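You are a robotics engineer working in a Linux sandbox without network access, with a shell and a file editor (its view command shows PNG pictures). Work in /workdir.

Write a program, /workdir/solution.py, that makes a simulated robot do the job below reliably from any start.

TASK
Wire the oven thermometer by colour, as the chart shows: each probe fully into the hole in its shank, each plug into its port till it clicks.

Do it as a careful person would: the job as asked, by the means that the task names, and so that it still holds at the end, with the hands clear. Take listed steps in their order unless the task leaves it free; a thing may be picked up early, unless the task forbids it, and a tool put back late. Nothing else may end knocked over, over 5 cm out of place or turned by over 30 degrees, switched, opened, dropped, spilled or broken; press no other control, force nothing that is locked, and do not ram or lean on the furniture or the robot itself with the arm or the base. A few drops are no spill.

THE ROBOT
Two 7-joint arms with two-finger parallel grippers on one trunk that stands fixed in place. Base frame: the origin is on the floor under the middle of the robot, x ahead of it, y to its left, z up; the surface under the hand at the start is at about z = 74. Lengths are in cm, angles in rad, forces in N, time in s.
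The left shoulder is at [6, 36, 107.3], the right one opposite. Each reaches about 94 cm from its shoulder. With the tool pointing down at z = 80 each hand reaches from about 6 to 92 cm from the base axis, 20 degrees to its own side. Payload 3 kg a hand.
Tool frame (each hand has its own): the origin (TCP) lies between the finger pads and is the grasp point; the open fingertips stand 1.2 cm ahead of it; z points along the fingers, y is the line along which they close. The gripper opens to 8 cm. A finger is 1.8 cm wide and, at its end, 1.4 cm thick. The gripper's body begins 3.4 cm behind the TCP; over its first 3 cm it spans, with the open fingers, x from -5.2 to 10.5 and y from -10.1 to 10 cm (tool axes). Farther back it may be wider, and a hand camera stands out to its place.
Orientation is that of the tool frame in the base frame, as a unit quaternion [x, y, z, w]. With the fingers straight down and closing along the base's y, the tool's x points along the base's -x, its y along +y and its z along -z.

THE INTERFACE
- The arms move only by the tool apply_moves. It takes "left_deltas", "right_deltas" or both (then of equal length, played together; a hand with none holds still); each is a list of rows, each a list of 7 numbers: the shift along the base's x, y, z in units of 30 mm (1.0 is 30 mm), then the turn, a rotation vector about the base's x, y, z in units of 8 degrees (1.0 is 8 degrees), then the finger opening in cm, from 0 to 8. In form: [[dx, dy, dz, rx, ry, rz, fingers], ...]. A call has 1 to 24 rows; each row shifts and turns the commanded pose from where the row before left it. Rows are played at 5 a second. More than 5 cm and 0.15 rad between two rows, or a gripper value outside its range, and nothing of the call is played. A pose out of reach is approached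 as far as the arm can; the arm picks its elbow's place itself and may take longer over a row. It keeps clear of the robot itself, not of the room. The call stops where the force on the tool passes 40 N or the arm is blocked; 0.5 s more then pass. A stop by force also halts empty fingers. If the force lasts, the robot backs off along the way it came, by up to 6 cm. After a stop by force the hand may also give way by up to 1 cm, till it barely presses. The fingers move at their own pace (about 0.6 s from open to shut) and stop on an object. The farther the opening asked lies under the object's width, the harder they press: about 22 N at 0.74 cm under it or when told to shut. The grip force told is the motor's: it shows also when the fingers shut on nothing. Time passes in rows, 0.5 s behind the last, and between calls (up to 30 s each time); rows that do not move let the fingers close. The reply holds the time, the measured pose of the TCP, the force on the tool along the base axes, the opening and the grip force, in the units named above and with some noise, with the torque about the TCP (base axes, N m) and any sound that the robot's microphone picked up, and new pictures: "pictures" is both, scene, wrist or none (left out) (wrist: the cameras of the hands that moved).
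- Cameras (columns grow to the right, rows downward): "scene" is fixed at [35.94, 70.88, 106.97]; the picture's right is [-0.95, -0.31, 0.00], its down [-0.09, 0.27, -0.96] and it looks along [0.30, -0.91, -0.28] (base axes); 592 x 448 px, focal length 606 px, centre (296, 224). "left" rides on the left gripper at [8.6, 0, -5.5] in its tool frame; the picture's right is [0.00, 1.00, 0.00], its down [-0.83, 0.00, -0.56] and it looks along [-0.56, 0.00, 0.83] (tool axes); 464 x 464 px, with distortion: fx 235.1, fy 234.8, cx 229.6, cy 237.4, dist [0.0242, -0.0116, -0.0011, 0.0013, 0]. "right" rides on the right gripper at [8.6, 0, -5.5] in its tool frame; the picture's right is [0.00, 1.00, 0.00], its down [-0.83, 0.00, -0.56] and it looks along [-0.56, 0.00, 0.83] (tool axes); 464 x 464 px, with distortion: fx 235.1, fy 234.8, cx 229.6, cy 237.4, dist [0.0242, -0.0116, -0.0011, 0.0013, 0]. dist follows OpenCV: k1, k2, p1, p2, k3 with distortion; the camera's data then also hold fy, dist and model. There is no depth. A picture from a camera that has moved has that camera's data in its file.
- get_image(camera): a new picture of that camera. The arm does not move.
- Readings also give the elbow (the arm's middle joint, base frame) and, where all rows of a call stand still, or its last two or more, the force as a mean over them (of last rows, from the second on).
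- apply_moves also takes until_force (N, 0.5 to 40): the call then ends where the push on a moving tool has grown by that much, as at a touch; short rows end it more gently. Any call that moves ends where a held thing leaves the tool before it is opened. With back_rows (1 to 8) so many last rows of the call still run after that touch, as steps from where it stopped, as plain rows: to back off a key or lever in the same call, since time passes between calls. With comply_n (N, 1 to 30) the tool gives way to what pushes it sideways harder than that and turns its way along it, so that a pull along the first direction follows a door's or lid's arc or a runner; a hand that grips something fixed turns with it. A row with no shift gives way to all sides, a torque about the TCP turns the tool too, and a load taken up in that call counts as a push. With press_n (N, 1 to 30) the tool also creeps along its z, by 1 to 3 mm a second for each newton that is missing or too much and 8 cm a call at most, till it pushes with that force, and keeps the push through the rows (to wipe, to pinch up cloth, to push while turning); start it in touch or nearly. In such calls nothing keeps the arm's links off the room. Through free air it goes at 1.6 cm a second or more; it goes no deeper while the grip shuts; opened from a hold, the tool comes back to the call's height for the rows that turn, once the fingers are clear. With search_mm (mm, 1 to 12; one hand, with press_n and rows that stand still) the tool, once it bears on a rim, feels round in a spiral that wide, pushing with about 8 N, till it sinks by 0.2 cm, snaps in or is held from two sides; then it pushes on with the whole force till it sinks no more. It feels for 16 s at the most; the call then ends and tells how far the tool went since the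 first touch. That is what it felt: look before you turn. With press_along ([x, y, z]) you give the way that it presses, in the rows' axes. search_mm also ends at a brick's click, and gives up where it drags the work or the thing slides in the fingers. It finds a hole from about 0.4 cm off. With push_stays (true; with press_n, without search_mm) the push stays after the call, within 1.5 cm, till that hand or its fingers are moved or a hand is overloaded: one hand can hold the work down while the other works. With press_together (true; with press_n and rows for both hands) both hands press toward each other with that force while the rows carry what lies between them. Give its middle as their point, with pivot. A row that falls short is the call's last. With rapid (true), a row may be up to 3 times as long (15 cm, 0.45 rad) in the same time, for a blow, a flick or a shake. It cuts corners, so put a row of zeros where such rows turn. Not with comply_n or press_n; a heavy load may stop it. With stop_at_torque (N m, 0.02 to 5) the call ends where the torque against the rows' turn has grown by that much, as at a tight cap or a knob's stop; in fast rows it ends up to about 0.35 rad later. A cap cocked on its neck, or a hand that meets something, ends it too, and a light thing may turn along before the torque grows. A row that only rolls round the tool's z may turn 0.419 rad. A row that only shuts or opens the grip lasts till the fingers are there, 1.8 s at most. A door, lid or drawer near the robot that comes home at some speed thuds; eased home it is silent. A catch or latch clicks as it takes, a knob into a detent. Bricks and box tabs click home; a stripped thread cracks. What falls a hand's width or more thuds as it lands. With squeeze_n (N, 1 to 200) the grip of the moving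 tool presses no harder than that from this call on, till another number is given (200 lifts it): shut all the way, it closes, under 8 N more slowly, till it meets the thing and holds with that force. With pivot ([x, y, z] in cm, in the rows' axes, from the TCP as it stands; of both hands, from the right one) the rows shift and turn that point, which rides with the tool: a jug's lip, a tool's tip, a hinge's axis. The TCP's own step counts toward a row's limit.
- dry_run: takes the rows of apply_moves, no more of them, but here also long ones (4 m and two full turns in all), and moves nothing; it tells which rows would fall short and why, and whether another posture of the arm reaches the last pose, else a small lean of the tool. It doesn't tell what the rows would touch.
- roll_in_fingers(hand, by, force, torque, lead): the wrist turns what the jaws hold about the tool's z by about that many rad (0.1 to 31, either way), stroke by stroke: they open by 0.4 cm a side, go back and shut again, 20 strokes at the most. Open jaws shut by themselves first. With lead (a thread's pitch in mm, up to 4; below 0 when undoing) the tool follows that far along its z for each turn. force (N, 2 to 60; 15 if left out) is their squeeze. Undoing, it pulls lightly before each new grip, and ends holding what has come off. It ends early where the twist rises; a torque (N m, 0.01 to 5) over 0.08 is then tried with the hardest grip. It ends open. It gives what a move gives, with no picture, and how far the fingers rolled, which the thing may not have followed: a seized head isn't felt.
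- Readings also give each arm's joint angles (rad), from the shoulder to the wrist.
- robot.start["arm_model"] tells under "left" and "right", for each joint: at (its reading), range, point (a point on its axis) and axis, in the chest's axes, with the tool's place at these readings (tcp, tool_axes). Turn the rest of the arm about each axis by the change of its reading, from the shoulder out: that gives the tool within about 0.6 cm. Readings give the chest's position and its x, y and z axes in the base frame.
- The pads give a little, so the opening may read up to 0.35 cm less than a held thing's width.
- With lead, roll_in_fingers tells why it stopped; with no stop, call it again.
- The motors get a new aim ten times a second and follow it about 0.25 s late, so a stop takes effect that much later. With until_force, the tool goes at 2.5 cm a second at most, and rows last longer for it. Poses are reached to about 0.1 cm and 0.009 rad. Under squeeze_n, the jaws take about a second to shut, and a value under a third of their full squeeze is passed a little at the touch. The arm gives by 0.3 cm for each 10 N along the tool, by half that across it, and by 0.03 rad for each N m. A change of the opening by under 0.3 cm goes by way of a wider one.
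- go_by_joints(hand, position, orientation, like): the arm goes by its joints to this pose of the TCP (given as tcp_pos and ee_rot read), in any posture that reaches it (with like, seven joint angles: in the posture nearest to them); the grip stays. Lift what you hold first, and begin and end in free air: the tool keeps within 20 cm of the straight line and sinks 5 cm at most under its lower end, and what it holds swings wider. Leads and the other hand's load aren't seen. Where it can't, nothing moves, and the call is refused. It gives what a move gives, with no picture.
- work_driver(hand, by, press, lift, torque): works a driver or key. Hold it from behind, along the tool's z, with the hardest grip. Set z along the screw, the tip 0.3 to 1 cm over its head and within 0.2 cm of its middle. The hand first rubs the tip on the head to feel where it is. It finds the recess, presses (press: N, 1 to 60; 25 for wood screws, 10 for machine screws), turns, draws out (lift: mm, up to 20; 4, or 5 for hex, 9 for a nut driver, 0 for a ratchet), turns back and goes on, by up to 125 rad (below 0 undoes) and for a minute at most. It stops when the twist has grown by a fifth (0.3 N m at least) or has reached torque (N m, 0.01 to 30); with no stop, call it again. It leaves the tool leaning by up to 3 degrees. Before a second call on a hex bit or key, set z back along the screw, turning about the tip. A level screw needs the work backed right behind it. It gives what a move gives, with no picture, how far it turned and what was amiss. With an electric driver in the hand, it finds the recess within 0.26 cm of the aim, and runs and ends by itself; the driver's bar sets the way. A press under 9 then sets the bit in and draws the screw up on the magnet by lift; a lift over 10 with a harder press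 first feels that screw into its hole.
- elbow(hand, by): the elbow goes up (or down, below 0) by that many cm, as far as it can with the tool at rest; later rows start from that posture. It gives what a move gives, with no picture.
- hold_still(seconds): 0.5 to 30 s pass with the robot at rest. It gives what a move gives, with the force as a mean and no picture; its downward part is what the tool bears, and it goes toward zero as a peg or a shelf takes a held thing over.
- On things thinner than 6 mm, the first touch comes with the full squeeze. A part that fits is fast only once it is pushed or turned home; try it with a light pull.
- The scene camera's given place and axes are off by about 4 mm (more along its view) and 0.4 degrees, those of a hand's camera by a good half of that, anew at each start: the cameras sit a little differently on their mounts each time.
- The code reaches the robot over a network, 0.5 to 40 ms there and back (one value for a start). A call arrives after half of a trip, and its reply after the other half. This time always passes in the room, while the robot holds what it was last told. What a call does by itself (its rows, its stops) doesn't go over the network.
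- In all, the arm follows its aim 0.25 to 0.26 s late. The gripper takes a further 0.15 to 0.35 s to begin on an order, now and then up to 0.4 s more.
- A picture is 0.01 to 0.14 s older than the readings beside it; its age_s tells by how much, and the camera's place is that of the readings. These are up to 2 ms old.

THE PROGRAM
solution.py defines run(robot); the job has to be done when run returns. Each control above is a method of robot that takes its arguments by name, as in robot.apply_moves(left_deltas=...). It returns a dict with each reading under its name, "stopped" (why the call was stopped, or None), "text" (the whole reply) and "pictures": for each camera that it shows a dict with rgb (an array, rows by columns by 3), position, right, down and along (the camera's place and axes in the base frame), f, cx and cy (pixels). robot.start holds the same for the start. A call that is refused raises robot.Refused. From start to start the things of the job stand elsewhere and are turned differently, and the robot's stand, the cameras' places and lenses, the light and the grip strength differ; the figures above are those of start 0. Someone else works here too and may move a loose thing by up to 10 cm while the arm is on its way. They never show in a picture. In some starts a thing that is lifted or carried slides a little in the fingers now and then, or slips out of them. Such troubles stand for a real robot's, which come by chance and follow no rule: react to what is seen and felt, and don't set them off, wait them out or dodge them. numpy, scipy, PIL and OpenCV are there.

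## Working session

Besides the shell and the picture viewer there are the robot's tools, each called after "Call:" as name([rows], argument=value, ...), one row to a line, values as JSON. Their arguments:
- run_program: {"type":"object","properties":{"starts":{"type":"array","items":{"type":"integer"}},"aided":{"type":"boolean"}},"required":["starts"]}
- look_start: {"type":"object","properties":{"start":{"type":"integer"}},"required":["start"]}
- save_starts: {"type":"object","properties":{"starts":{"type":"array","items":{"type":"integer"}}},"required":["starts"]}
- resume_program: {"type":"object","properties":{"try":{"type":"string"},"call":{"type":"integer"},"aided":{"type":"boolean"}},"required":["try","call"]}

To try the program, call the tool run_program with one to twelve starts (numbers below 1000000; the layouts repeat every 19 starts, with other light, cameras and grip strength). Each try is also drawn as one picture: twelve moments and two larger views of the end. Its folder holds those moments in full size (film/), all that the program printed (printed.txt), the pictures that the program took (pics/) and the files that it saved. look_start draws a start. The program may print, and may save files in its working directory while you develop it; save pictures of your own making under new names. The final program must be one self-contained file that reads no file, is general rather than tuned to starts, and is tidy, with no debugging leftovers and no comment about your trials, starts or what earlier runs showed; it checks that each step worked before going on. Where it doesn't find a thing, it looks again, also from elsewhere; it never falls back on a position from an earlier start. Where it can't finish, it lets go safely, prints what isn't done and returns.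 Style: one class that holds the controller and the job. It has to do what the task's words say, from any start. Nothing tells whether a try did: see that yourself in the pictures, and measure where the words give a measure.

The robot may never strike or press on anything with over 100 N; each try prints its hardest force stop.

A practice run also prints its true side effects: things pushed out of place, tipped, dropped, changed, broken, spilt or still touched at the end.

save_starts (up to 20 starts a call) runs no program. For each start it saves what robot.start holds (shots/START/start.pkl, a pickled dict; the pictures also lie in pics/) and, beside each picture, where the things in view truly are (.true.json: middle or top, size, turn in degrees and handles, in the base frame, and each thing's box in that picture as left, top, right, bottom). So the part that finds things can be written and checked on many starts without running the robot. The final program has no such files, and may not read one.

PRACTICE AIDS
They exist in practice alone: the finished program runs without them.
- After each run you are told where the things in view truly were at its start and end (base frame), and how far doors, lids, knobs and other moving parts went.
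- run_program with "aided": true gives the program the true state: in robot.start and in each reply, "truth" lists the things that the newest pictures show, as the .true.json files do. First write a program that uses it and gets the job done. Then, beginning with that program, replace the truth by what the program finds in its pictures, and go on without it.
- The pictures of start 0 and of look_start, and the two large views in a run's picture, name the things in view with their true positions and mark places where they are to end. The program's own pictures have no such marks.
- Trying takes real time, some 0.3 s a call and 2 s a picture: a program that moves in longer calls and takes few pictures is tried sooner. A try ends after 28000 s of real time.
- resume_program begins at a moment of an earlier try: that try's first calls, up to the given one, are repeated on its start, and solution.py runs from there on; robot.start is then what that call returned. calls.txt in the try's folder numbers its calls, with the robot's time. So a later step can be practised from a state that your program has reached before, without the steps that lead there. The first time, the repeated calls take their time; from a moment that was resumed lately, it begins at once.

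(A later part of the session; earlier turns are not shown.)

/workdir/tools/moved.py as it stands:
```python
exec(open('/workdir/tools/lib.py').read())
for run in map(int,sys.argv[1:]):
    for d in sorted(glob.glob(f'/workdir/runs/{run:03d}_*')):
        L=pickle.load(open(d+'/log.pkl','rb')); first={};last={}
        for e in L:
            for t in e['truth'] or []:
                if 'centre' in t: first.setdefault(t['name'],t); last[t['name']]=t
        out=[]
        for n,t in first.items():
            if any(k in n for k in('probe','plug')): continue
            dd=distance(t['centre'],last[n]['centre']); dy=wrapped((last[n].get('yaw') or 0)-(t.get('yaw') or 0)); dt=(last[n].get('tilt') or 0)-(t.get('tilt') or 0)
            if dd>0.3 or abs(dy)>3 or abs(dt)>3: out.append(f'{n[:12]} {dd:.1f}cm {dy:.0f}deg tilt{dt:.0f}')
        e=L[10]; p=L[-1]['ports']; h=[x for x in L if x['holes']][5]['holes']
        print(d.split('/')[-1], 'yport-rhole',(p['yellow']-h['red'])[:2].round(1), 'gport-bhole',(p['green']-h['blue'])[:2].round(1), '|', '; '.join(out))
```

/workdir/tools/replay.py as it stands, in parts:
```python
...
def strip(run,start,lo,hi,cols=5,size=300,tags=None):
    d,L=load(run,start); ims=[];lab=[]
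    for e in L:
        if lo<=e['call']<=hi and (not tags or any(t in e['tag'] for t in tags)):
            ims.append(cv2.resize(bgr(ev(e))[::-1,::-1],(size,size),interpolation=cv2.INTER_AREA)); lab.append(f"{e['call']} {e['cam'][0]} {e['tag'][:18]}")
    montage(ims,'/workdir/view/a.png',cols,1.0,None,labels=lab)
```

Call:
run_program(starts=[19,20,21,22,23,26,27,28,30,31,32,33], aided=true)

```text
start 19: the program ran to its end; ended at 584 s after 325 calls; force stops 0; side effects: none; picture: runs/017_start19/film.png
truly, at the start (base frame, cm): red probe lead middle [61.5, 17.1, 74.2]; red plug middle [48.8, 21.0, 74.6], turned 59.0 degrees; red probe middle [48.1, 16.7, 74.6], turned 59.0 degrees; yellow probe lead middle [62.1, 10.3, 74.2]; yellow plug middle [48.6, 10.1, 74.6], turned 79.0 degrees; yellow probe middle [49.4, 5.9, 74.6], turned 79.0 degrees; green probe lead middle [68.5, -29.6, 74.2]; green plug middle [56.8, -20.8, 74.6], turned 60.0 degrees; green probe middle [56.2, -25.0, 74.6], turned 60.0 degrees; blue probe lead middle [59.6, -25.8, 74.5]; blue plug middle [45.6, -29.5, 74.6], turned 111.0 degrees; blue probe middle [48.5, -32.7, 74.6], turned 110.0 degrees; yellow tomato half middle [65.1, 40.3, 75.7], turned 90.0 degrees; red tomato half middle [58.5, 40.3, 75.7], turned 90.0 degrees; goat cheese round middle [71.8, 40.3, 75.7], turned -120.0 degrees; slate board middle [68.5, 43.7, 74.3], turned -90.0 degrees
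truly, at the end (base frame, cm): red probe lead middle [67.1, 4.6, 79.1]; red plug middle [60.2, -1.2, 78.3], turned -152.0 degrees; red probe middle [71.8, 5.2, 80.6], turned 46.0 degrees; yellow probe lead middle [68.2, 2.1, 80.6]; yellow plug middle [60.1, -4.3, 78.3], turned -62.0 degrees; yellow probe middle [71.3, -1.5, 80.6], turned 82.0 degrees; green probe lead middle [68.7, -13.6, 82.0]; green plug middle [59.9, -7.3, 78.3], turned 62.0 degrees; green probe middle [70.8, -8.2, 80.6], turned 91.0 degrees; blue probe lead middle [66.5, -16.5, 79.2]; blue plug middle [59.7, -10.5, 78.3], turned -26.0 degrees; blue probe middle [70.4, -15.1, 80.6], turned 137.0 degrees; red tomato half middle [58.5, 40.3, 75.7], turned 90.0 degrees; yellow tomato half middle [65.1, 40.3, 75.7], turned 90.0 degrees; yellow tomato half middle [58.5, 47.1, 75.7], turned 90.0 degrees; green tea towel middle [43.8, -59.1, 76.0], its own corners [[44.5, -44.9, 74.1], [36.2, -58.7, 74.1], [53.4, -67.7, 74.1], [47.0, -51.0, 74.3]], 23% lying open
Done: all four probes and plugs are in.

start 20: the program ran to its end; ended at 527 s after 292 calls; force stops 0; side effects: none; picture: runs/017_start20/film.png
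truly, at the start (base frame, cm): red probe lead middle [75.6, 33.9, 74.2]; red plug middle [61.8, 39.2, 74.6], turned 77.0 degrees; red probe middle [62.5, 34.9, 74.6], turned 77.0 degrees; yellow probe lead middle [78.1, 24.6, 74.2]; yellow plug middle [64.7, 29.6, 74.6], turned 67.0 degrees; yellow probe middle [64.7, 25.3, 74.6], turned 67.0 degrees; green probe lead middle [62.6, 2.4, 75.5]; green plug middle [51.7, -6.2, 74.6], turned 129.0 degrees; green probe middle [55.4, -8.3, 74.6], turned 129.0 degrees; blue probe lead middle [76.3, -16.8, 74.2]; blue plug middle [62.0, -20.3, 74.6], turned 111.0 degrees; blue probe middle [64.9, -23.5, 74.6], turned 111.0 degrees; blue-tied lamb shank middle [78.7, -3.6, 77.2], turned -1.0 degrees; green-tied lamb shank middle [78.8, 3.2, 77.2], turned -1.0 degrees; oven thermometer middle [62.7, 7.5, 75.6], turned -84.0 degrees; red-tied lamb shank middle [79.0, 16.8, 77.2], turned -1.0 degrees
truly, at the end (base frame, cm): red probe lead middle [73.9, 18.9, 80.1]; red plug middle [63.9, 12.3, 78.3], turned -157.0 degrees; red probe middle [75.9, 16.7, 80.6], turned 46.0 degrees; yellow probe lead middle [71.5, 9.6, 80.0]; yellow plug middle [64.3, 9.2, 78.3], turned -62.0 degrees; yellow probe middle [75.7, 10.0, 80.9], turned 84.0 degrees; green probe lead middle [68.6, 9.4, 82.1]; green plug middle [64.6, 6.2, 78.3], turned 152.0 degrees; green probe middle [75.6, 3.1, 80.6], turned 93.0 degrees; blue probe lead middle [75.2, -2.7, 81.0]; blue plug middle [64.9, 3.1, 78.3], turned 62.0 degrees; blue probe middle [75.6, -3.6, 80.6], turned 135.0 degrees; red tomato half middle [63.5, 50.3, 75.7], turned 90.0 degrees; yellow tomato half middle [70.1, 50.3, 75.7], turned 90.0 degrees; green tea towel middle [48.8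, -49.1, 76.0], its own corners [[49.5, -34.9, 74.1], [41.2, -48.8, 74.1], [58.3, -57.8, 74.1], [52.0, -41.0, 74.3]], 23% lying open; slate board middle [73.5, 53.7, 74.3], turned -90.0 degrees
Done: all four probes and plugs are in.

start 21: the program ran to its end; ended at 556 s after 315 calls; force stops 0; side effects: none; picture: runs/017_start21/film.png
truly, at the start (base frame, cm): red probe lead middle [56.5, 25.4, 74.5]; red plug middle [43.8, 31.5, 74.6], turned 64.0 degrees; red probe middle [43.5, 27.2, 74.6], turned 64.0 degrees; yellow probe lead middle [68.1, 36.1, 74.2]; yellow plug middle [54.2, 31.3, 74.6], turned 116.0 degrees; yellow probe middle [57.4, 28.4, 74.6], turned 116.0 degrees; green probe lead middle [56.6, -14.3, 74.2]; green plug middle [41.9, -15.2, 74.6], turned 101.0 degrees; green probe middle [44.2, -18.8, 74.6], turned 101.0 degrees; blue probe lead middle [68.4, -24.2, 74.2]; blue plug middle [54.9, -18.1, 74.6], turned 73.0 degrees; blue probe middle [55.3, -22.4, 74.6], turned 73.0 degrees; red-tied lamb shank middle [69.1, 15.5, 77.2], turned 1.0 degrees; yellow-tied lamb shank middle [69.2, 8.7, 77.2], turned 1.0 degrees; oven thermometer middle [54.5, 8.4, 75.6], turned -88.0 degrees; blue-tied lamb shank middle [69.5, -4.9, 77.2], turned 1.0 degrees
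truly, at the end (base frame, cm): red probe lead middle [66.0, 17.7, 80.5]; red plug middle [56.0, 13.2, 78.3], turned 27.0 degrees; red probe middle [66.0, 15.5, 80.6], turned 45.0 degrees; yellow probe lead middle [64.6, 10.7, 84.4]; yellow plug middle [56.1, 10.1, 78.3], turned -152.0 degrees; yellow probe middle [66.1, 8.6, 80.6], turned 86.0 degrees; green probe lead middle [64.3, 3.3, 80.1]; green plug middle [56.2, 7.0, 78.3], turned 52.0 degrees; green probe middle [66.2, 1.8, 80.6], turned 96.0 degrees; blue probe lead middle [66.3, -2.9, 80.1]; blue plug middle [56.4, 3.9, 78.3], turned 31.0 degrees; blue probe middle [66.2, -5.0, 80.6], turned 133.0 degrees; red tomato half middle [53.5, 50.3, 75.7], turned 90.0 degrees; yellow tomato half middle [60.1, 50.3, 75.7], turned 90.0 degrees; goat cheese round middle [66.8, 50.3, 75.7], turned -120.0 degrees; slate board middle [63.5, 53.7, 74.3], turned -90.0 degrees
Done: all four probes and plugs are in.

start 22: the program ran to its end; ended at 643 s after 356 calls; force stops 0; side effects: none; picture: runs/017_start22/film.png
truly, at the start (base frame, cm): red probe lead middle [68.5, 28.4, 74.3]; red plug middle [55.9, 36.1, 74.6], turned 66.0 degrees; red probe middle [55.9, 31.6, 74.6], turned 70.0 degrees; yellow probe lead middle [59.4, 24.2, 74.3]; yellow plug middle [44.9, 21.9, 74.6], turned 105.0 degrees; yellow probe middle [47.5, 18.5, 74.6], turned 106.0 degrees; green probe lead middle [64.2, -4.0, 77.5]; green plug middle [52.1, -10.5, 74.6], turned 126.0 degrees; green probe middle [55.7, -12.8, 74.6], turned 126.0 degrees; blue probe lead middle [58.7, -22.9, 74.2]; blue plug middle [44.4, -26.5, 74.6], turned 111.0 degrees; blue probe middle [47.3, -29.6, 74.6], turned 111.0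 degrees; blue-tied lamb shank middle [73.7, -10.5, 77.2], turned -5.0 degrees; red-tied lamb shank middle [75.3, 9.8, 77.2], turned -5.0 degrees; oven thermometer middle [58.1, 1.0, 75.6], turned -85.0 degrees; yellow tomato half middle [65.1, 45.3, 75.7], turned 90.0 degrees
truly, at the end (base frame, cm): red probe lead middle [64.2, 8.1, 79.7]; red plug middle [59.4, 5.8, 78.3], turned -142.0 degrees; red probe middle [72.1, 10.0, 80.6], turned 43.0 degrees; yellow probe lead middle [66.5, 6.3, 79.7]; yellow plug middle [59.7, 2.7, 78.3], turned 27.0 degrees; yellow probe middle [71.5, 3.2, 80.6], turned -99.0 degrees; green probe lead middle [67.5, -6.9, 81.0]; green plug middle [60.0, -0.4, 78.3], turned 64.0 degrees; green probe middle [71.1, -3.6, 80.6], turned 90.0 degrees; blue probe lead middle [64.2, -5.3, 80.2]; blue plug middle [60.3, -3.4, 78.3], turned 126.0 degrees; blue probe middle [70.6, -10.3, 80.6], turned 135.0 degrees; red tomato half middle [58.5, 45.3, 75.7], turned 90.0 degrees; yellow tomato half middle [65.1, 45.3, 75.7], turned 90.0 degrees; red tomato half middle [65.1, 52.1, 75.7], turned 90.0 degrees; goat cheese round middle [71.8, 45.3, 75.7], turned -120.0 degrees
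Done: all four probes and plugs are in.

start 23: the program ran to its end; ended at 521 s after 290 calls; force stops 0; side effects: none; picture: runs/017_start23/film.png
truly, at the start (base frame, cm): red probe lead middle [73.7, 31.7, 74.2]; red plug middle [59.1, 32.3, 74.6], turned 92.0 degrees; red probe middle [61.0, 28.4, 74.6], turned 108.0 degrees; yellow probe lead middle [64.8, 23.6, 74.2]; yellow plug middle [51.0, 18.6, 74.6], turned 118.0 degrees; yellow probe middle [54.2, 15.7, 74.6], turned 118.0 degrees; green probe lead middle [55.2, -20.2, 74.2]; green plug middle [43.2, -11.8, 74.6], turned 63.0 degrees; green probe middle [42.7, -16.1, 74.6], turned 62.0 degrees; blue probe lead middle [55.4, -35.1, 74.2]; blue plug middle [42.5, -27.9, 74.6], turned 68.0 degrees; blue probe middle [42.5, -32.2, 74.6], turned 68.0 degrees; red tomato half middle [53.5, 45.3, 75.7], turned 90.0 degrees; yellow tomato half middle [60.1, 45.3, 75.7], turned 90.0 degrees; blue-tied lamb shank middle [69.3, -9.1, 77.2], turned 0.0 degrees; oven thermometer middle [54.6, -1.6, 75.6], turned -90.0 degrees
truly, at the end (base frame, cm): red probe lead middle [65.0, 10.2, 81.0]; red plug middle [56.4, 3.0, 78.3], turned -61.0 degrees; red probe middle [66.2, 11.1, 80.6], turned 45.0 degrees; yellow probe lead middle [65.4, 8.3, 82.5]; yellow plug middle [56.3, -0.1, 78.3], turned -62.0 degrees; yellow probe middle [66.2, 4.4, 80.6], turned 85.0 degrees; green probe lead middle [63.5, -7.8, 82.5]; green plug middle [56.3, -3.2, 78.3], turned 60.0 degrees; green probe middle [66.0, -2.4, 80.6], turned 92.0 degrees; blue probe lead middle [60.4, -6.7, 80.4]; blue plug middle [56.3, -6.3, 78.3], turned 62.0 degrees; blue probe middle [66.2, -9.3, 80.6], turned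 135.0 degrees; yellow tomato half middle [60.1, 45.3, 75.7], turned 90.0 degrees; goat cheese round middle [66.8, 45.3, 75.7], turned -120.0 degrees; slate board middle [63.5, 48.7, 74.3], turned -90.0 degrees; green tea towel middle [38.8, -54.1, 76.0], its own corners [[39.5, -39.9, 74.1], [31.2, -53.7, 74.1], [48.4, -62.7, 74.1], [42.0, -46.0, 74.3]], 23% lying open
Done: all four probes and plugs are in.

start 26: the program ran to its end; ended at 582 s after 328 calls; force stops 0; side effects: none; picture: runs/017_start26/film.png
truly, at the start (base frame, cm): red probe lead middle [61.9, 24.0, 74.2]; red plug middle [47.0, 23.2, 74.6], turned 114.0 degrees; red probe middle [50.1, 20.2, 74.6], turned 114.0 degrees; yellow probe lead middle [59.6, 5.7, 74.2]; yellow plug middle [48.3, 5.8, 74.6], turned 61.0 degrees; yellow probe middle [47.7, 1.6, 74.6], turned 61.0 degrees; green probe lead middle [66.2, -28.0, 74.2]; green plug middle [51.6, -26.4, 74.6], turned 91.0 degrees; green probe middle [53.2, -30.4, 74.6], turned 91.0 degrees; blue probe lead middle [72.2, -37.3, 74.2]; blue plug middle [57.5, -38.3, 74.6], turned 101.0 degrees; blue probe middle [59.8, -41.9, 74.6], turned 101.0 degrees; oven thermometer middle [52.9, -11.0, 75.6], turned -90.0 degrees; red-tied lamb shank middle [68.6, 1.4, 77.2], turned 3.0 degrees; blue-tied lamb shank middle [69.7, -19.0, 77.2], turned 3.0 degrees; green-tied lamb shank middle [69.3, -12.2, 77.2], turned 3.0 degrees
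truly, at the end (base frame, cm): red probe lead middle [63.1, -0.2, 80.8]; red plug middle [54.7, -6.4, 78.3], turned -155.0 degrees; red probe middle [65.4, 1.2, 80.6], turned 47.0 degrees; yellow probe lead middle [59.9, -2.2, 79.8]; yellow plug middle [54.7, -9.5, 78.3], turned 29.0 degrees; yellow probe middle [65.8, -5.8, 80.6], turned 92.0 degrees; green probe lead middle [63.7, -16.9, 82.3]; green plug middle [54.6, -12.6, 78.3], turned 61.0 degrees; green probe middle [66.2, -12.5, 80.6], turned 97.0 degrees; blue probe lead middle [65.4, -19.4, 81.3]; blue plug middle [54.6, -15.7, 78.3], turned 64.0 degrees; blue probe middle [66.6, -19.2, 80.6], turned 135.0 degrees; red tomato half middle [53.5, 35.3, 75.7], turned 90.0 degrees; yellow tomato half middle [60.1, 35.3, 75.7], turned 90.0 degrees; goat cheese round middle [66.8, 35.3, 75.7], turned -120.0 degrees; yellow tomato half middle [53.5, 42.1, 75.7], turned 90.0 degrees
Done: all four probes and plugs are in.

start 27: the program ran to its end; ended at 612 s after 340 calls; force stops 0; side effects: none; picture: runs/017_start27/film.png
truly, at the start (base frame, cm): red probe lead middle [59.7, 35.0, 74.2]; red plug middle [44.9, 33.8, 74.6], turned 116.0 degrees; red probe middle [48.1, 30.9, 74.6], turned 116.0 degrees; yellow probe lead middle [61.7, 22.7, 74.2]; yellow plug middle [47.0, 22.5, 74.6], turned 98.0 degrees; yellow probe middle [49.1, 18.8, 74.6], turned 98.0 degrees; green probe lead middle [57.0, -14.0, 74.2]; green plug middle [43.9, -7.3, 74.6], turned 89.0 degrees; green probe middle [45.4, -11.4, 74.6], turned 88.0 degrees; blue probe lead middle [57.4, -29.7, 74.2]; blue plug middle [44.6, -22.3, 74.6], turned 67.0 degrees; blue probe middle [44.6, -26.6, 74.6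], turned 67.0 degrees; red-tied lamb shank middle [67.6, 10.8, 77.2], turned 1.0 degrees; yellow tomato half middle [60.1, 45.3, 75.7], turned 90.0 degrees; yellow-tied lamb shank middle [67.7, 4.0, 77.2], turned 1.0 degrees; red tomato half middle [53.5, 45.3, 75.7], turned 90.0 degrees
truly, at the end (base frame, cm): red probe lead middle [59.5, 7.2, 80.4]; red plug middle [53.9, 7.2, 78.3], turned 28.0 degrees; red probe middle [64.5, 10.7, 80.6], turned -44.0 degrees; yellow probe lead middle [62.2, 7.4, 79.9]; yellow plug middle [54.0, 4.1, 78.3], turned -61.0 degrees; yellow probe middle [64.6, 3.9, 80.6], turned 88.0 degrees; green probe lead middle [63.1, -7.6, 81.8]; green plug middle [54.1, 1.0, 78.4], turned 65.0 degrees; green probe middle [64.6, -2.9, 80.6], turned 96.0 degrees; blue probe lead middle [63.9, -8.4, 81.1]; blue plug middle [54.2, -2.1, 78.3], turned -30.0 degrees; blue probe middle [64.8, -9.7, 80.6], turned 135.0 degrees; red tomato half middle [53.5, 45.3, 75.7], turned 90.0 degrees; yellow tomato half middle [60.1, 45.3, 75.7], turned 90.0 degrees; yellow tomato half middle [53.5, 52.1, 75.7], turned 90.0 degrees; goat cheese round middle [66.8, 45.3, 75.7], turned -120.0 degrees
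Done: all four probes and plugs are in.

start 28: the program ran to its end; ended at 554 s after 308 calls; force stops 0; side effects: none; picture: runs/017_start28/film.png
truly, at the start (base frame, cm): red probe lead middle [76.8, 25.2, 74.2]; red plug middle [62.0, 25.5, 74.6], turned 96.0 degrees; red probe middle [64.1, 21.6, 74.6], turned 96.0 degrees; yellow probe lead middle [66.6, 13.4, 74.2]; yellow plug middle [53.7, 17.1, 74.6], turned 61.0 degrees; yellow probe middle [53.2, 12.9, 74.6], turned 61.0 degrees; green probe lead middle [59.4, -18.5, 74.3]; green plug middle [46.9, -14.0, 74.6], turned 120.0 degrees; green probe middle [50.3, -16.7, 74.6], turned 120.0 degrees; blue probe lead middle [60.9, -37.6, 74.2]; blue plug middle [48.8, -29.9, 74.6], turned 55.0 degrees; blue probe middle [47.8, -34.1, 74.6], turned 55.0 degrees; red-tied lamb shank middle [68.8, 6.5, 77.2], turned 1.0 degrees; blue-tied lamb shank middle [69.2, -13.9, 77.2], turned 1.0 degrees; oven thermometer middle [53.0, -3.3, 75.6], turned -87.0 degrees; yellow-tied lamb shank middle [68.9, -0.3, 77.2], turned 1.0 degrees
truly, at the end (base frame, cm): red probe lead middle [64.6, 7.0, 81.4]; red plug middle [54.5, 1.4, 78.3], turned -152.0 degrees; red probe middle [65.6, 6.3, 80.6], turned 45.0 degrees; yellow probe lead middle [61.9, 5.1, 82.0]; yellow plug middle [54.7, -1.7, 78.3], turned -61.0 degrees; yellow probe middle [65.8, -0.4, 80.6], turned 86.0 degrees; green probe lead middle [62.8, -11.5, 81.6]; green plug middle [54.9, -4.8, 78.3], turned 144.0 degrees; green probe middle [65.8, -7.2, 80.6], turned 97.0 degrees; blue probe lead middle [64.4, -14.7, 80.1]; blue plug middle [55.0, -7.9, 78.3], turned -18.0 degrees; blue probe middle [66.0, -14.0,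 80.6], turned 136.0 degrees; goat cheese round middle [66.8, 40.3, 75.7], turned -120.0 degrees; slate board middle [63.5, 43.7, 74.3], turned -90.0 degrees; green tea towel middle [38.8, -59.1, 76.0], its own corners [[39.5, -44.9, 74.1], [31.2, -58.7, 74.1], [48.4, -67.7, 74.1], [42.0, -51.0, 74.3]], 23% lying open; blue-tied lamb shank middle [69.1, -13.9, 77.2], turned 1.0 degrees
Done: all four probes and plugs are in.

start 30: the program ran to its end; ended at 632 s after 348 calls; force stops 0; side effects: none; picture: runs/017_start30/film.png
truly, at the start (base frame, cm): red probe lead middle [53.4, 22.8, 74.2]; red plug middle [41.7, 21.5, 74.6], turned 68.0 degrees; red probe middle [41.7, 17.2, 74.6], turned 68.0 degrees; yellow probe lead middle [68.0, 23.8, 74.2]; yellow plug middle [53.3, 25.2, 74.6], turned 92.0 degrees; yellow probe middle [55.1, 21.2, 74.6], turned 92.0 degrees; green probe lead middle [52.3, -12.4, 74.2]; green plug middle [39.4, -5.3, 74.6], turned 86.0 degrees; green probe middle [40.7, -9.4, 74.6], turned 86.0 degrees; blue probe lead middle [56.9, -34.5, 74.2]; blue plug middle [44.0, -27.3, 74.6], turned 68.0 degrees; blue probe middle [44.0, -31.6, 74.6], turned 68.0 degrees; blue-tied lamb shank middle [67.9, -10.7, 77.2], turned -3.0 degrees; red-tied lamb shank middle [69.1, 9.7, 77.2], turned -3.0 degrees; green-tied lamb shank middle [68.3, -3.9, 77.2], turned -3.0 degrees; yellow tomato half middle [60.1, 45.3, 75.7], turned 90.0 degrees
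truly, at the end (base frame, cm): red probe lead middle [61.0, 11.9, 79.3]; red plug middle [53.9, 3.5, 78.3], turned 30.0 degrees; red probe middle [66.0, 9.8, 80.6], turned 46.0 degrees; yellow probe lead middle [63.7, 3.7, 81.3]; yellow plug middle [53.8, 0.4, 78.3], turned -88.0 degrees; yellow probe middle [65.4, 2.9, 80.6], turned 76.0 degrees; green probe lead middle [62.5, -8.9, 81.8]; green plug middle [53.6, -2.7, 78.3], turned 69.0 degrees; green probe middle [65.2, -3.8, 80.6], turned 92.0 degrees; blue probe lead middle [63.7, -10.1, 81.1]; blue plug middle [53.3, -5.8, 78.3], turned 56.0 degrees; blue probe middle [64.8, -10.5, 80.6], turned 135.0 degrees; red tomato half middle [53.5, 45.3, 75.7], turned 90.0 degrees; yellow tomato half middle [60.1, 45.3, 75.7], turned 90.0 degrees; goat cheese round middle [66.8, 45.3, 75.7], turned -120.0 degrees; yellow tomato half middle [53.5, 52.1, 75.7], turned 90.0 degrees
Done: all four probes and plugs are in.

start 31: the program ran to its end; ended at 555 s after 309 calls; force stops 0; side effects: none; picture: runs/017_start31/film.png
truly, at the start (base frame, cm): red probe lead middle [58.9, 29.8, 74.2]; red plug middle [44.4, 32.3, 74.6], turned 88.0 degrees; red probe middle [45.8, 28.2, 74.6], turned 88.0 degrees; yellow probe lead middle [71.9, 24.6, 74.2]; yellow plug middle [57.2, 25.7, 74.6], turned 93.0 degrees; yellow probe middle [59.0, 21.8, 74.6], turned 93.0 degrees; green probe lead middle [57.9, -5.7, 74.2]; green plug middle [45.1, 1.5, 74.6], turned 85.0 degrees; green probe middle [46.3, -2.6, 74.6], turned 85.0 degrees; blue probe lead middle [66.4, -13.9, 74.2]; blue plug middle [51.7, -14.9, 74.6], turned 121.0 degrees; blue probe middle [55.2, -17.4, 74.6], turned 121.0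 degrees; red-tied lamb shank middle [74.3, 16.3, 77.2], turned 0.0 degrees; blue-tied lamb shank middle [74.3, -4.1, 77.2], turned 0.0 degrees; oven thermometer middle [58.7, 4.3, 75.6], turned -82.0 degrees; red tomato half middle [58.5, 50.3, 75.7], turned 90.0 degrees
truly, at the end (base frame, cm): red probe lead middle [64.8, 12.0, 81.3]; red plug middle [59.7, 9.1, 78.3], turned -150.0 degrees; red probe middle [71.2, 16.3, 80.6], turned 45.0 degrees; yellow probe lead middle [66.1, 10.3, 80.0]; yellow plug middle [60.1, 6.0, 78.3], turned -38.0 degrees; yellow probe middle [71.2, 9.5, 80.6], turned 85.0 degrees; green probe lead middle [68.5, 0.0, 80.9]; green plug middle [60.6, 3.0, 78.3], turned 114.0 degrees; green probe middle [71.1, 2.6, 80.6], turned 94.0 degrees; blue probe lead middle [70.3, -5.9, 80.2]; blue plug middle [61.0, -0.1, 78.3], turned 152.0 degrees; blue probe middle [71.2, -4.2, 80.6], turned 134.0 degrees; red tomato half middle [58.5, 50.3, 75.7], turned 90.0 degrees; yellow tomato half middle [65.1, 50.3, 75.7], turned 90.0 degrees; green tea towel middle [43.8, -49.1, 76.0], its own corners [[44.5, -34.9, 74.1], [36.2, -48.7, 74.1], [53.4, -57.7, 74.1], [47.0, -41.0, 74.3]], 23% lying open; slate board middle [68.5, 53.7, 74.3], turned -90.0 degrees
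Done: all four probes and plugs are in.

start 32: the program ran to its end; ended at 706 s after 392 calls; force stops 0; side effects: none; picture: runs/017_start32/film.png
truly, at the start (base frame, cm): red probe lead middle [81.5, 22.8, 74.2]; red plug middle [71.0, 33.1, 74.6], turned 52.0 degrees; red probe middle [69.7, 29.0, 74.6], turned 51.0 degrees; yellow probe lead middle [70.3, 14.9, 76.0]; yellow plug middle [57.2, 20.1, 74.6], turned 73.0 degrees; yellow probe middle [57.6, 15.8, 74.6], turned 73.0 degrees; green probe lead middle [76.5, -17.3, 74.2]; green plug middle [63.8, -9.9, 74.6], turned 70.0 degrees; green probe middle [63.9, -14.2, 74.6], turned 70.0 degrees; blue probe lead middle [63.9, -33.7, 74.2]; blue plug middle [52.9, -23.9, 74.6], turned 55.0 degrees; blue probe middle [52.0, -28.1, 74.6], turned 55.0 degrees; red tomato half middle [63.5, 45.3, 75.7], turned 90.0 degrees; yellow tomato half middle [70.1, 45.3, 75.7], turned 90.0 degrees; yellow tomato half middle [63.5, 52.1, 75.7], turned 90.0 degrees; red-tied lamb shank middle [79.3, 11.3, 77.2], turned 0.0 degrees
truly, at the end (base frame, cm): red probe lead middle [76.7, 12.3, 81.0]; red plug middle [66.1, 8.2, 78.3], turned -57.0 degrees; red probe middle [74.2, 11.8, 80.9], turned 51.0 degrees; yellow probe lead middle [76.8, 9.1, 80.1]; yellow plug middle [66.3, 5.1, 78.3], turned 123.0 degrees; yellow probe middle [76.2, 4.4, 80.6], turned 85.0 degrees; green probe lead middle [65.5, -2.8, 78.6]; green plug middle [66.5, 2.0, 78.3], turned -109.0 degrees; green probe middle [74.9, -5.8, 79.3], turned 64.0 degrees; blue probe lead middle [74.1, -7.7, 81.0]; blue plug middle [66.7, -1.1, 78.3], turned 63.0 degrees; blue probe middle [76.1, -9.3, 80.6], turned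 136.0 degrees; yellow tomato half middle [70.1, 45.3, 75.7], turned 90.0 degrees; green tea towel middle [48.8, -54.1, 76.0], its own corners [[49.5, -39.9, 74.1], [41.2, -53.7, 74.1], [58.4, -62.7, 74.1], [52.0, -46.0, 74.3]], 23% lying open; slate board middle [73.5, 48.7, 74.3], turned -90.0 degrees; goat cheese round middle [76.8, 45.3, 75.7], turned -120.0 degrees
Not done: the red probe is in, but may not be fully home; the green probe snapped home, but was not seen standing at the end.

start 33: the program ran to its end; ended at 588 s after 318 calls; force stops 0; side effects: none; picture: runs/017_start33/film.png
truly, at the start (base frame, cm): red probe lead middle [55.9, 20.6, 74.2]; red plug middle [44.9, 30.4, 74.6], turned 56.0 degrees; red probe middle [43.9, 26.2, 74.6], turned 56.0 degrees; yellow probe lead middle [63.8, 16.4, 74.3]; yellow plug middle [49.5, 18.2, 74.6], turned 82.0 degrees; yellow probe middle [50.6, 14.0, 74.6], turned 82.0 degrees; green probe lead middle [52.3, -12.2, 74.2]; green plug middle [39.0, -10.0, 74.6], turned 121.0 degrees; green probe middle [42.4, -12.6, 74.6], turned 121.0 degrees; blue probe lead middle [57.8, -30.9, 74.2]; blue plug middle [43.8, -26.3, 74.6], turned 79.0 degrees; blue probe middle [44.6, -30.6, 74.6], turned 79.0 degrees; red-tied lamb shank middle [68.2, 9.2, 77.2], turned 2.0 degrees; oven thermometer middle [52.4, -0.5, 75.6], turned -80.0 degrees; yellow-tied lamb shank middle [68.4, 2.4, 77.2], turned 2.0 degrees; red tomato half middle [53.5, 45.3, 75.7], turned 90.0 degrees
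truly, at the end (base frame, cm): red probe lead middle [62.7, 10.5, 79.7]; red plug middle [52.8, 4.6, 78.4], turned -62.0 degrees; red probe middle [65.1, 9.0, 80.6], turned 45.0 degrees; yellow probe lead middle [63.1, 6.9, 81.8]; yellow plug middle [53.3, 1.5, 78.3], turned -62.0 degrees; yellow probe middle [65.2, 2.2, 80.6], turned 87.0 degrees; green probe lead middle [62.4, -8.1, 81.7]; green plug middle [53.9, -1.5, 78.3], turned 154.0 degrees; green probe middle [65.5, -4.6, 80.6], turned 97.0 degrees; blue probe lead middle [63.2, -9.4, 81.5]; blue plug middle [54.4, -4.5, 78.3], turned 61.0 degrees; blue probe middle [65.7, -11.3, 80.6], turned 136.0 degrees; red tomato half middle [53.5, 45.3, 75.7], turned 90.0 degrees; yellow tomato half middle [60.1, 45.3, 75.7], turned 90.0 degrees; goat cheese round middle [66.8, 45.3, 75.7], turned -120.0 degrees; yellow tomato half middle [53.5, 52.1, 75.7], turned 90.0 degrees
Done: all four probes and plugs are in.
```

```bash
cd /workdir; python3 tools/moved.py 17; python3 tools/brief.py 17 32; python3 tools/brief.py 17 20
```

```text
017_start19 yport-rhole [-11.8  -9.5] gport-bhole [-10.6   7.7] | green-tied l 0.1cm -5deg tilt0; yellow tomat 9.5cm 0deg tilt0
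017_start20 yport-rhole [-11.6  -7.6] gport-bhole [-11.    9.9] | green-tied l 0.2cm 5deg tilt0
017_start21 yport-rhole [-10.   -5.3] gport-bhole [-10.   11.9] | 
017_start22 yport-rhole [-12.6  -7.3] gport-bhole [-10.6  10. ] | yellow-tied  0.2cm 4deg tilt0
017_start23 yport-rhole [ -9.9 -11.4] gport-bhole [-9.8  6. ] | 
017_start26 yport-rhole [-10.8 -10.6] gport-bhole [-11.9   6.7] | yellow tomat 9.5cm 0deg tilt0
017_start27 yport-rhole [-10.5  -6.4] gport-bhole [-10.9  10.6] | 
017_start28 yport-rhole [-11.   -8.1] gport-bhole [-11.2   9.2] | 
017_start30 yport-rhole [-12.3  -9.4] gport-bhole [-11.4   7.8] | yellow-tied  0.4cm 7deg tilt0; red-tied lam 0.3cm 5deg tilt0
017_start31 yport-rhole [-11.1 -10.3] gport-bhole [-10.6   7.1] | 
017_start32 yport-rhole [-10.1  -6.5] gport-bhole [-9.7 11.1] | green-tied l 2.1cm -22deg tilt53; red-tied lam 2.1cm 2deg tilt0; yellow tomat 9.5cm 0deg tilt0
017_start33 yport-rhole [-11.3  -7.5] gport-bhole [-11.8   9.8] | oven thermom 0.5cm 0deg tilt0
== 017_start32
table 74.01
31:rr 0.89 reloc1.12 L2 43:rr 0.98 took1.12 C17/-45/5 W26/115/4 fit0.77/0.72/0.94 p+0.5b2.98 sock0.61/0.02 sock0.71/0.06 aim0.09 met0.16 C17/-45/0 W26/115/5 fit0.80/0.71/0.65 p+0.7b3.00 sock0.63/0.03 sock0.69/0.04 aim0.07 met1.50 push(0.05,3.40,4N) e3 e3 e1 143s] FAILED e True False
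87:yr 0.94 reloc1.10 L2 <[99 172s] MOVED red-tied lamb shank [-2.1 -0.8  0. ]> 99:yr 0.99 took1.11 C17/-5/19 <[109 188s] MOVED red-tied lamb shank [0.1 1.5 0. ]> W29/102/6 fit0.66/0.55/2.26 p+1.5b2.82 sock0.89/0.02 aim0.09 met1.28 push(0.04,3.49,2N) e1 213s] 
depth 133:br 0.66 reloc1.11 L2 145:br 0.83 took1.15 C17/45/5 W26/115/4 fit0.65/0.32/0.90 p+0.8b2.83 sock0.86/0.04 aim0.08 met1.27 push(0.07,3.51,2N) e0 297s] 
depth 176:gr 0.82 CROWD reloc1.15 L2 188:gr 0.96 took1.12 C17/5/19 W29/102/6 fit0.78/0.53/-0.53 p-0.4b2.99 sock0.88/0.06 aim0.12 met1.36 push(0.08,3.64,0N) e1 374s] 
218:yl 0.93 reloc1.11 L2 230:yl 0.99 reloc1.13 L2 242:yl 0.98 took1.15 C11/-62/5 W26/115/6 fit0.53/0.48/2.44 p+0.6b1.87 sock1.00/0.01 aim0.08 met0.15 sear(0.04,1.32,0N) e1 467s] 
268:rl 0.94 took1.12 C11/-62/5 W26/115/6 fit0.63/0.69/2.72 p+0.7b1.84 sock1.00/0.03 aim0.01 met0.34 sear(0.03,1.45,0N) e1 510s] 
299:gl 0.83 CROWD relocFAIL1.51 depth 311:gl 0.67 CROWD reloc1.13 L2 <[323 578s] MOVED green-tied lamb shank [-0.7 -2.1 -0.2]> 323:gl 0.97 took1.14 C11/62/5 W26/115/6 fit0.52/0.55/3.01 p+1.3b1.91 sock1.00/0.32 aim0.07 met0.11 sear(0.05,1.36,1N) e1 615s] 
350:bl 0.88 took1.12 C11/62/5 W26/115/6 fit0.64/0.41/2.73 p+0.9b1.84 sock1.00/0.43 aim0.07 met0.49 push(0.04,1.36,0N) e2 657s] 
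<[374 661s] review ((green probe) (red probe))> <[377 668s] review ((green probe))> <[380 675s] review ((green probe))> <[383 682s] review ((green probe))> <[386 690s] review ((green probe))> <[389 699s] review ((green probe))> sock0.38/0.80 <[392 706s] end cpu 34.65>
== 017_start20
table 73.99
31:rr 0.99 took1.14 C17/-45/5 W26/115/5 fit0.70/0.65/1.11 p+0.7b2.96 sock0.79/0.02 aim0.02 met1.30 push(0.07,3.65,2N) e1 100s] 
56:yr 0.95 reloc1.13 L2 68:yr 0.99 took1.15 C17/-6/19 W29/102/6 fit0.67/0.56/2.34 p+2.1b3.03 sock0.79/0.01 <[82 155s] swing> C17/-6/0 W29/102/6 fit0.66/0.59/-0.91 p+1.7b3.04 sock0.86/0.02 aim0.09 met1.36 push(0.04,3.41,2N) <[97 181s] short left ([74.79 10.11 82.05] -5.89 46.99) ([74.81 10.14 83.03] -5.84 47.34) (0.93 0.99 -0.75 1.82 -0.56 -0.35 1.21)> push(0.12,3.52,18N) e19 e11 e10 189s] 
depth 116:br 0.66 reloc1.13 L2 128:br 0.78 took1.13 C17/45/5 W26/115/5 fit0.69/0.38/2.09 p+1.9b2.96 sock0.86/0.06 aim0.01 met1.33 push(0.03,3.49,1N) e0 270s] 
153:gr 0.91 took1.15 C17/4/19 W29/102/6 fit0.71/0.55/0.99 p+0.5b2.88 sock0.89/0.05 aim0.11 met1.34 push(0.16,3.57,1N) e2 318s] 
183:yl 0.99 took1.14 C11/-62/5 W26/115/6 fit0.60/0.56/-1.06 p-0.5b1.98 sock0.63/0.03 sock0.97/0.14 aim0.01 met0.27 sear(0.00,1.47,0N) e2 367s] 
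207:rl 0.97 took1.14 C11/-62/5 W26/115/6 fit0.62/0.61/2.77 p+0.8b1.92 sock1.00/0.03 aim0.10 met0.35 sear(0.05,1.43,1N) e1 414s] 
238:gl 0.88 took1.12 C11/62/5 W26/115/6 fit0.56/0.55/1.82 p+0.4b1.92 sock1.00/0.12 aim0.04 met0.04 sear(0.01,1.34,0N) e1 468s] 
264:bl 0.79 took1.15 C11/62/5 W26/115/6 fit0.65/0.37/2.82 p+0.9b1.85 sock1.00/0.07 aim0.06 met0.11 sear(0.04,1.39,2N) e2 512s] 
<[288 516s] review ((red plug))> <[291 524s] review ()> <[292 527s] end cpu 18.62>
```

View /workdir/runs/017_start32/film.png

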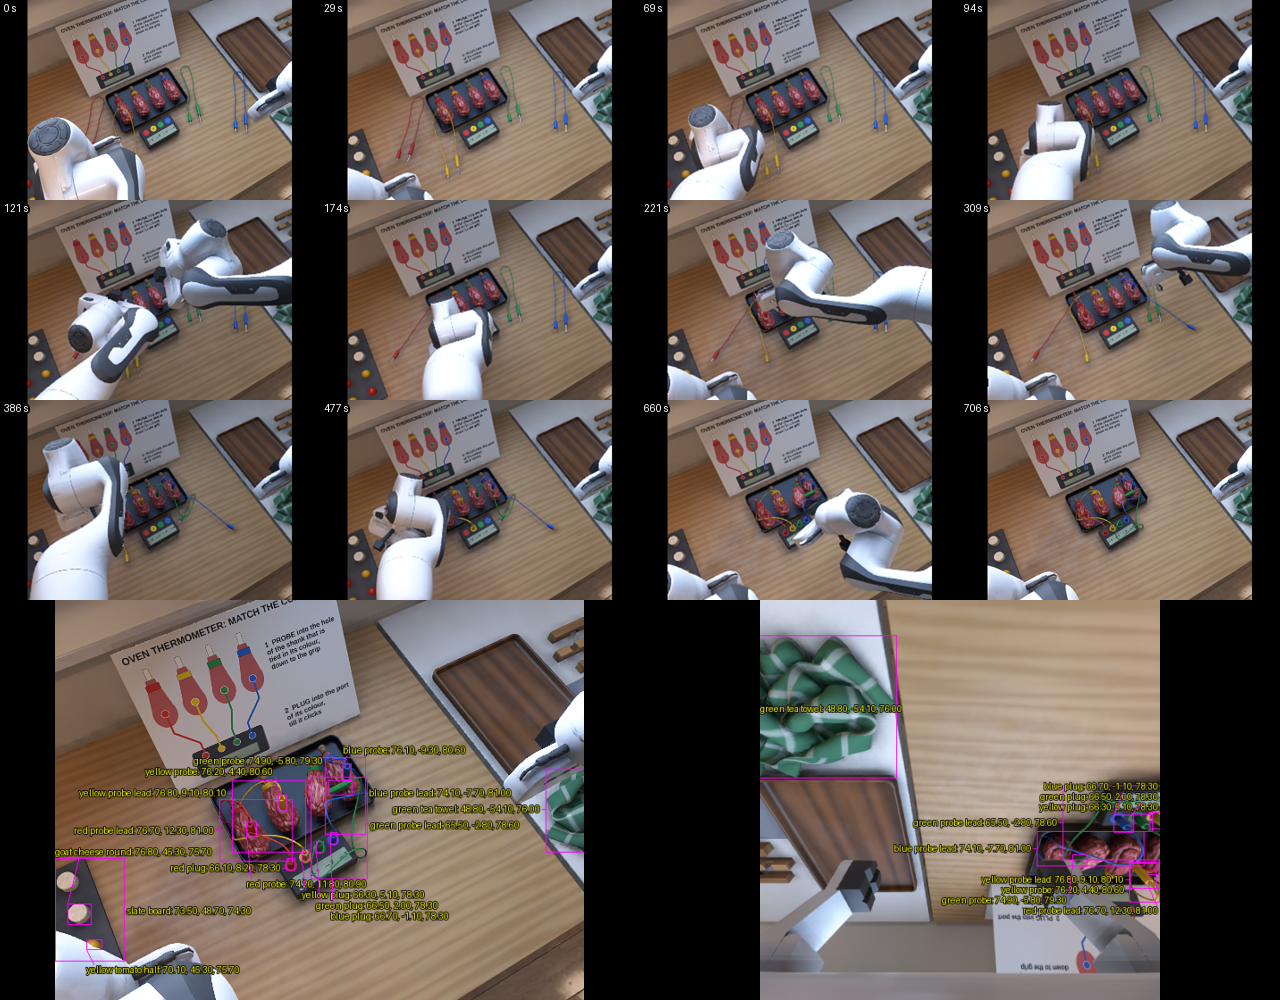

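```bash
cd /workdir && cat tools/replay.py; sed -n '/^\[29[0-9]/,/^\[33[0-9]/p' runs/017_start32/dev.txt | cut -c1-330; python3 - <<'E'
exec(open('/workdir/tools/replay.py').read())
strip(17,32,292,326,3,440)
E
```

```text
__name__='x'
exec(open('/workdir/tools/top.py').read())
exec(open('/workdir/src/d_job.py').read())
import re
def dev(*a): pass
def job_at(L,call):
    """Wiring as it was just after the look of this call; maps rebuilt from search and inspect views."""
    J=Wiring(SimpleNamespace(start={'chest position':[0,0,107.3]}))
    for e in L:
        if e['call']>call: break
        if e['holes']:
            J.ports,J.holes,J.table,J.lying=e['ports'],e['holes'],e['table'],dict(e['lying']); J.seated={k:True for k in e['seated']}
            if any(k in e['tag'] for k in('<search','inspect')): J.update_map(ev(e))
            last=e
    J.reading=last['read']
    return J,last
def found(d):
    for l in open(d+'/dev.txt'):
        w=l.split()
        if len(w)>4 and w[2]=='found':
            m=re.search(r'\[([^\]]*)\] (\S+)',l.split('] ',1)[1]); sh=np.array(list(map(float,m.group(1).split())))
            yield int(w[0][1:]),SimpleNamespace(colour=w[3],kind=w[4],shoulder=sh,way=-heading(float(m.group(2))),rating=float(w[6])),l
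def strip(run,start,lo,hi,cols=5,size=300,tags=None):
    d,L=load(run,start); ims=[];lab=[]
    for e in L:
        if lo<=e['call']<=hi and (not tags or any(t in e['tag'] for t in tags)):
            ims.append(cv2.resize(bgr(ev(e))[::-1,::-1],(size,size),interpolation=cv2.INTER_AREA)); lab.append(f"{e['call']} {e['cam'][0]} {e['tag'][:18]}")
    montage(ims,'/workdir/view/a.png',cols,1.0,None,labels=lab)
[290 514s] posture left (-1.20 -0.45 1.16 2.42 0.50 0.98 -0.39)
[299 532s] found green plug 0 0.83 [64.98 -6.41 74.63] -61.38 err[0.   0.02 0.03] tilt90 yaw-150.0 crowding [0.02 0.02 0.81 0.89] flat True handy False
[299 532s] crowding [0.  0.  0.4 0.7 0.9 0.9 0.9 0.9 0.9] [0.2 0.3 0.2 0.1 0.  0.1 0.1 0.1 0.1]
[299 532s] crowding [0. 0.] [0. 0.]
[303 541s] relocate 1.10 ([64.45 -5.44 75.55] -61.38 20) ([ 56.18 -12.34  75.61] -25.00 20) False 1.51
[311 554s] depth (0.70 [64.88 -6.44 75.2 ] [-0.5   0.79  0.36] err[-0.07  0.1   0.21] tilt90 yaw-150.0)
[311 554s] found green plug 0 0.67 [64.92 -6.38 74.63] -59.67 err[-0.02  0.07  0.03] tilt90 yaw-150.0 crowding [0.81 0.83 0.82 0.82] flat True handy False
[311 554s] crowding [0.5 0.5 0.6 0.7 0.7 0.7 0.7 0.7 0.7] [0.3 0.3 0.2 0.1 0.  0.  0.  0.  0. ]
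[311 554s] crowding [0.7 0.7] [0.1 0.1]
[316 565s] relocate -0.40 ([65.12 -6.73 75.64] -59.67 20) ([ 57.54 -12.98  75.7 ] -25.00 20) True 1.13
[316 565s] lift 1.80
[323 578s] MOVED green-tied lamb shank [-0.7 -2.1 -0.2]
[323 579s] found green plug 0 0.97 [ 57.55 -12.2   74.63] -23.19 err[-0.04 -0.03  0.03] tilt90 yaw-113.0 crowding [0.05 0.04 0.02 0.  ] flat True handy True
[328 585s] took 1.14 0.95 [0.74 0.03 2.03] [0.71 0.02 0.71] err[-0.06 -0.04  0.03] tilt91 yaw-110.0
[330 586s] carry 11.06 62 5
```

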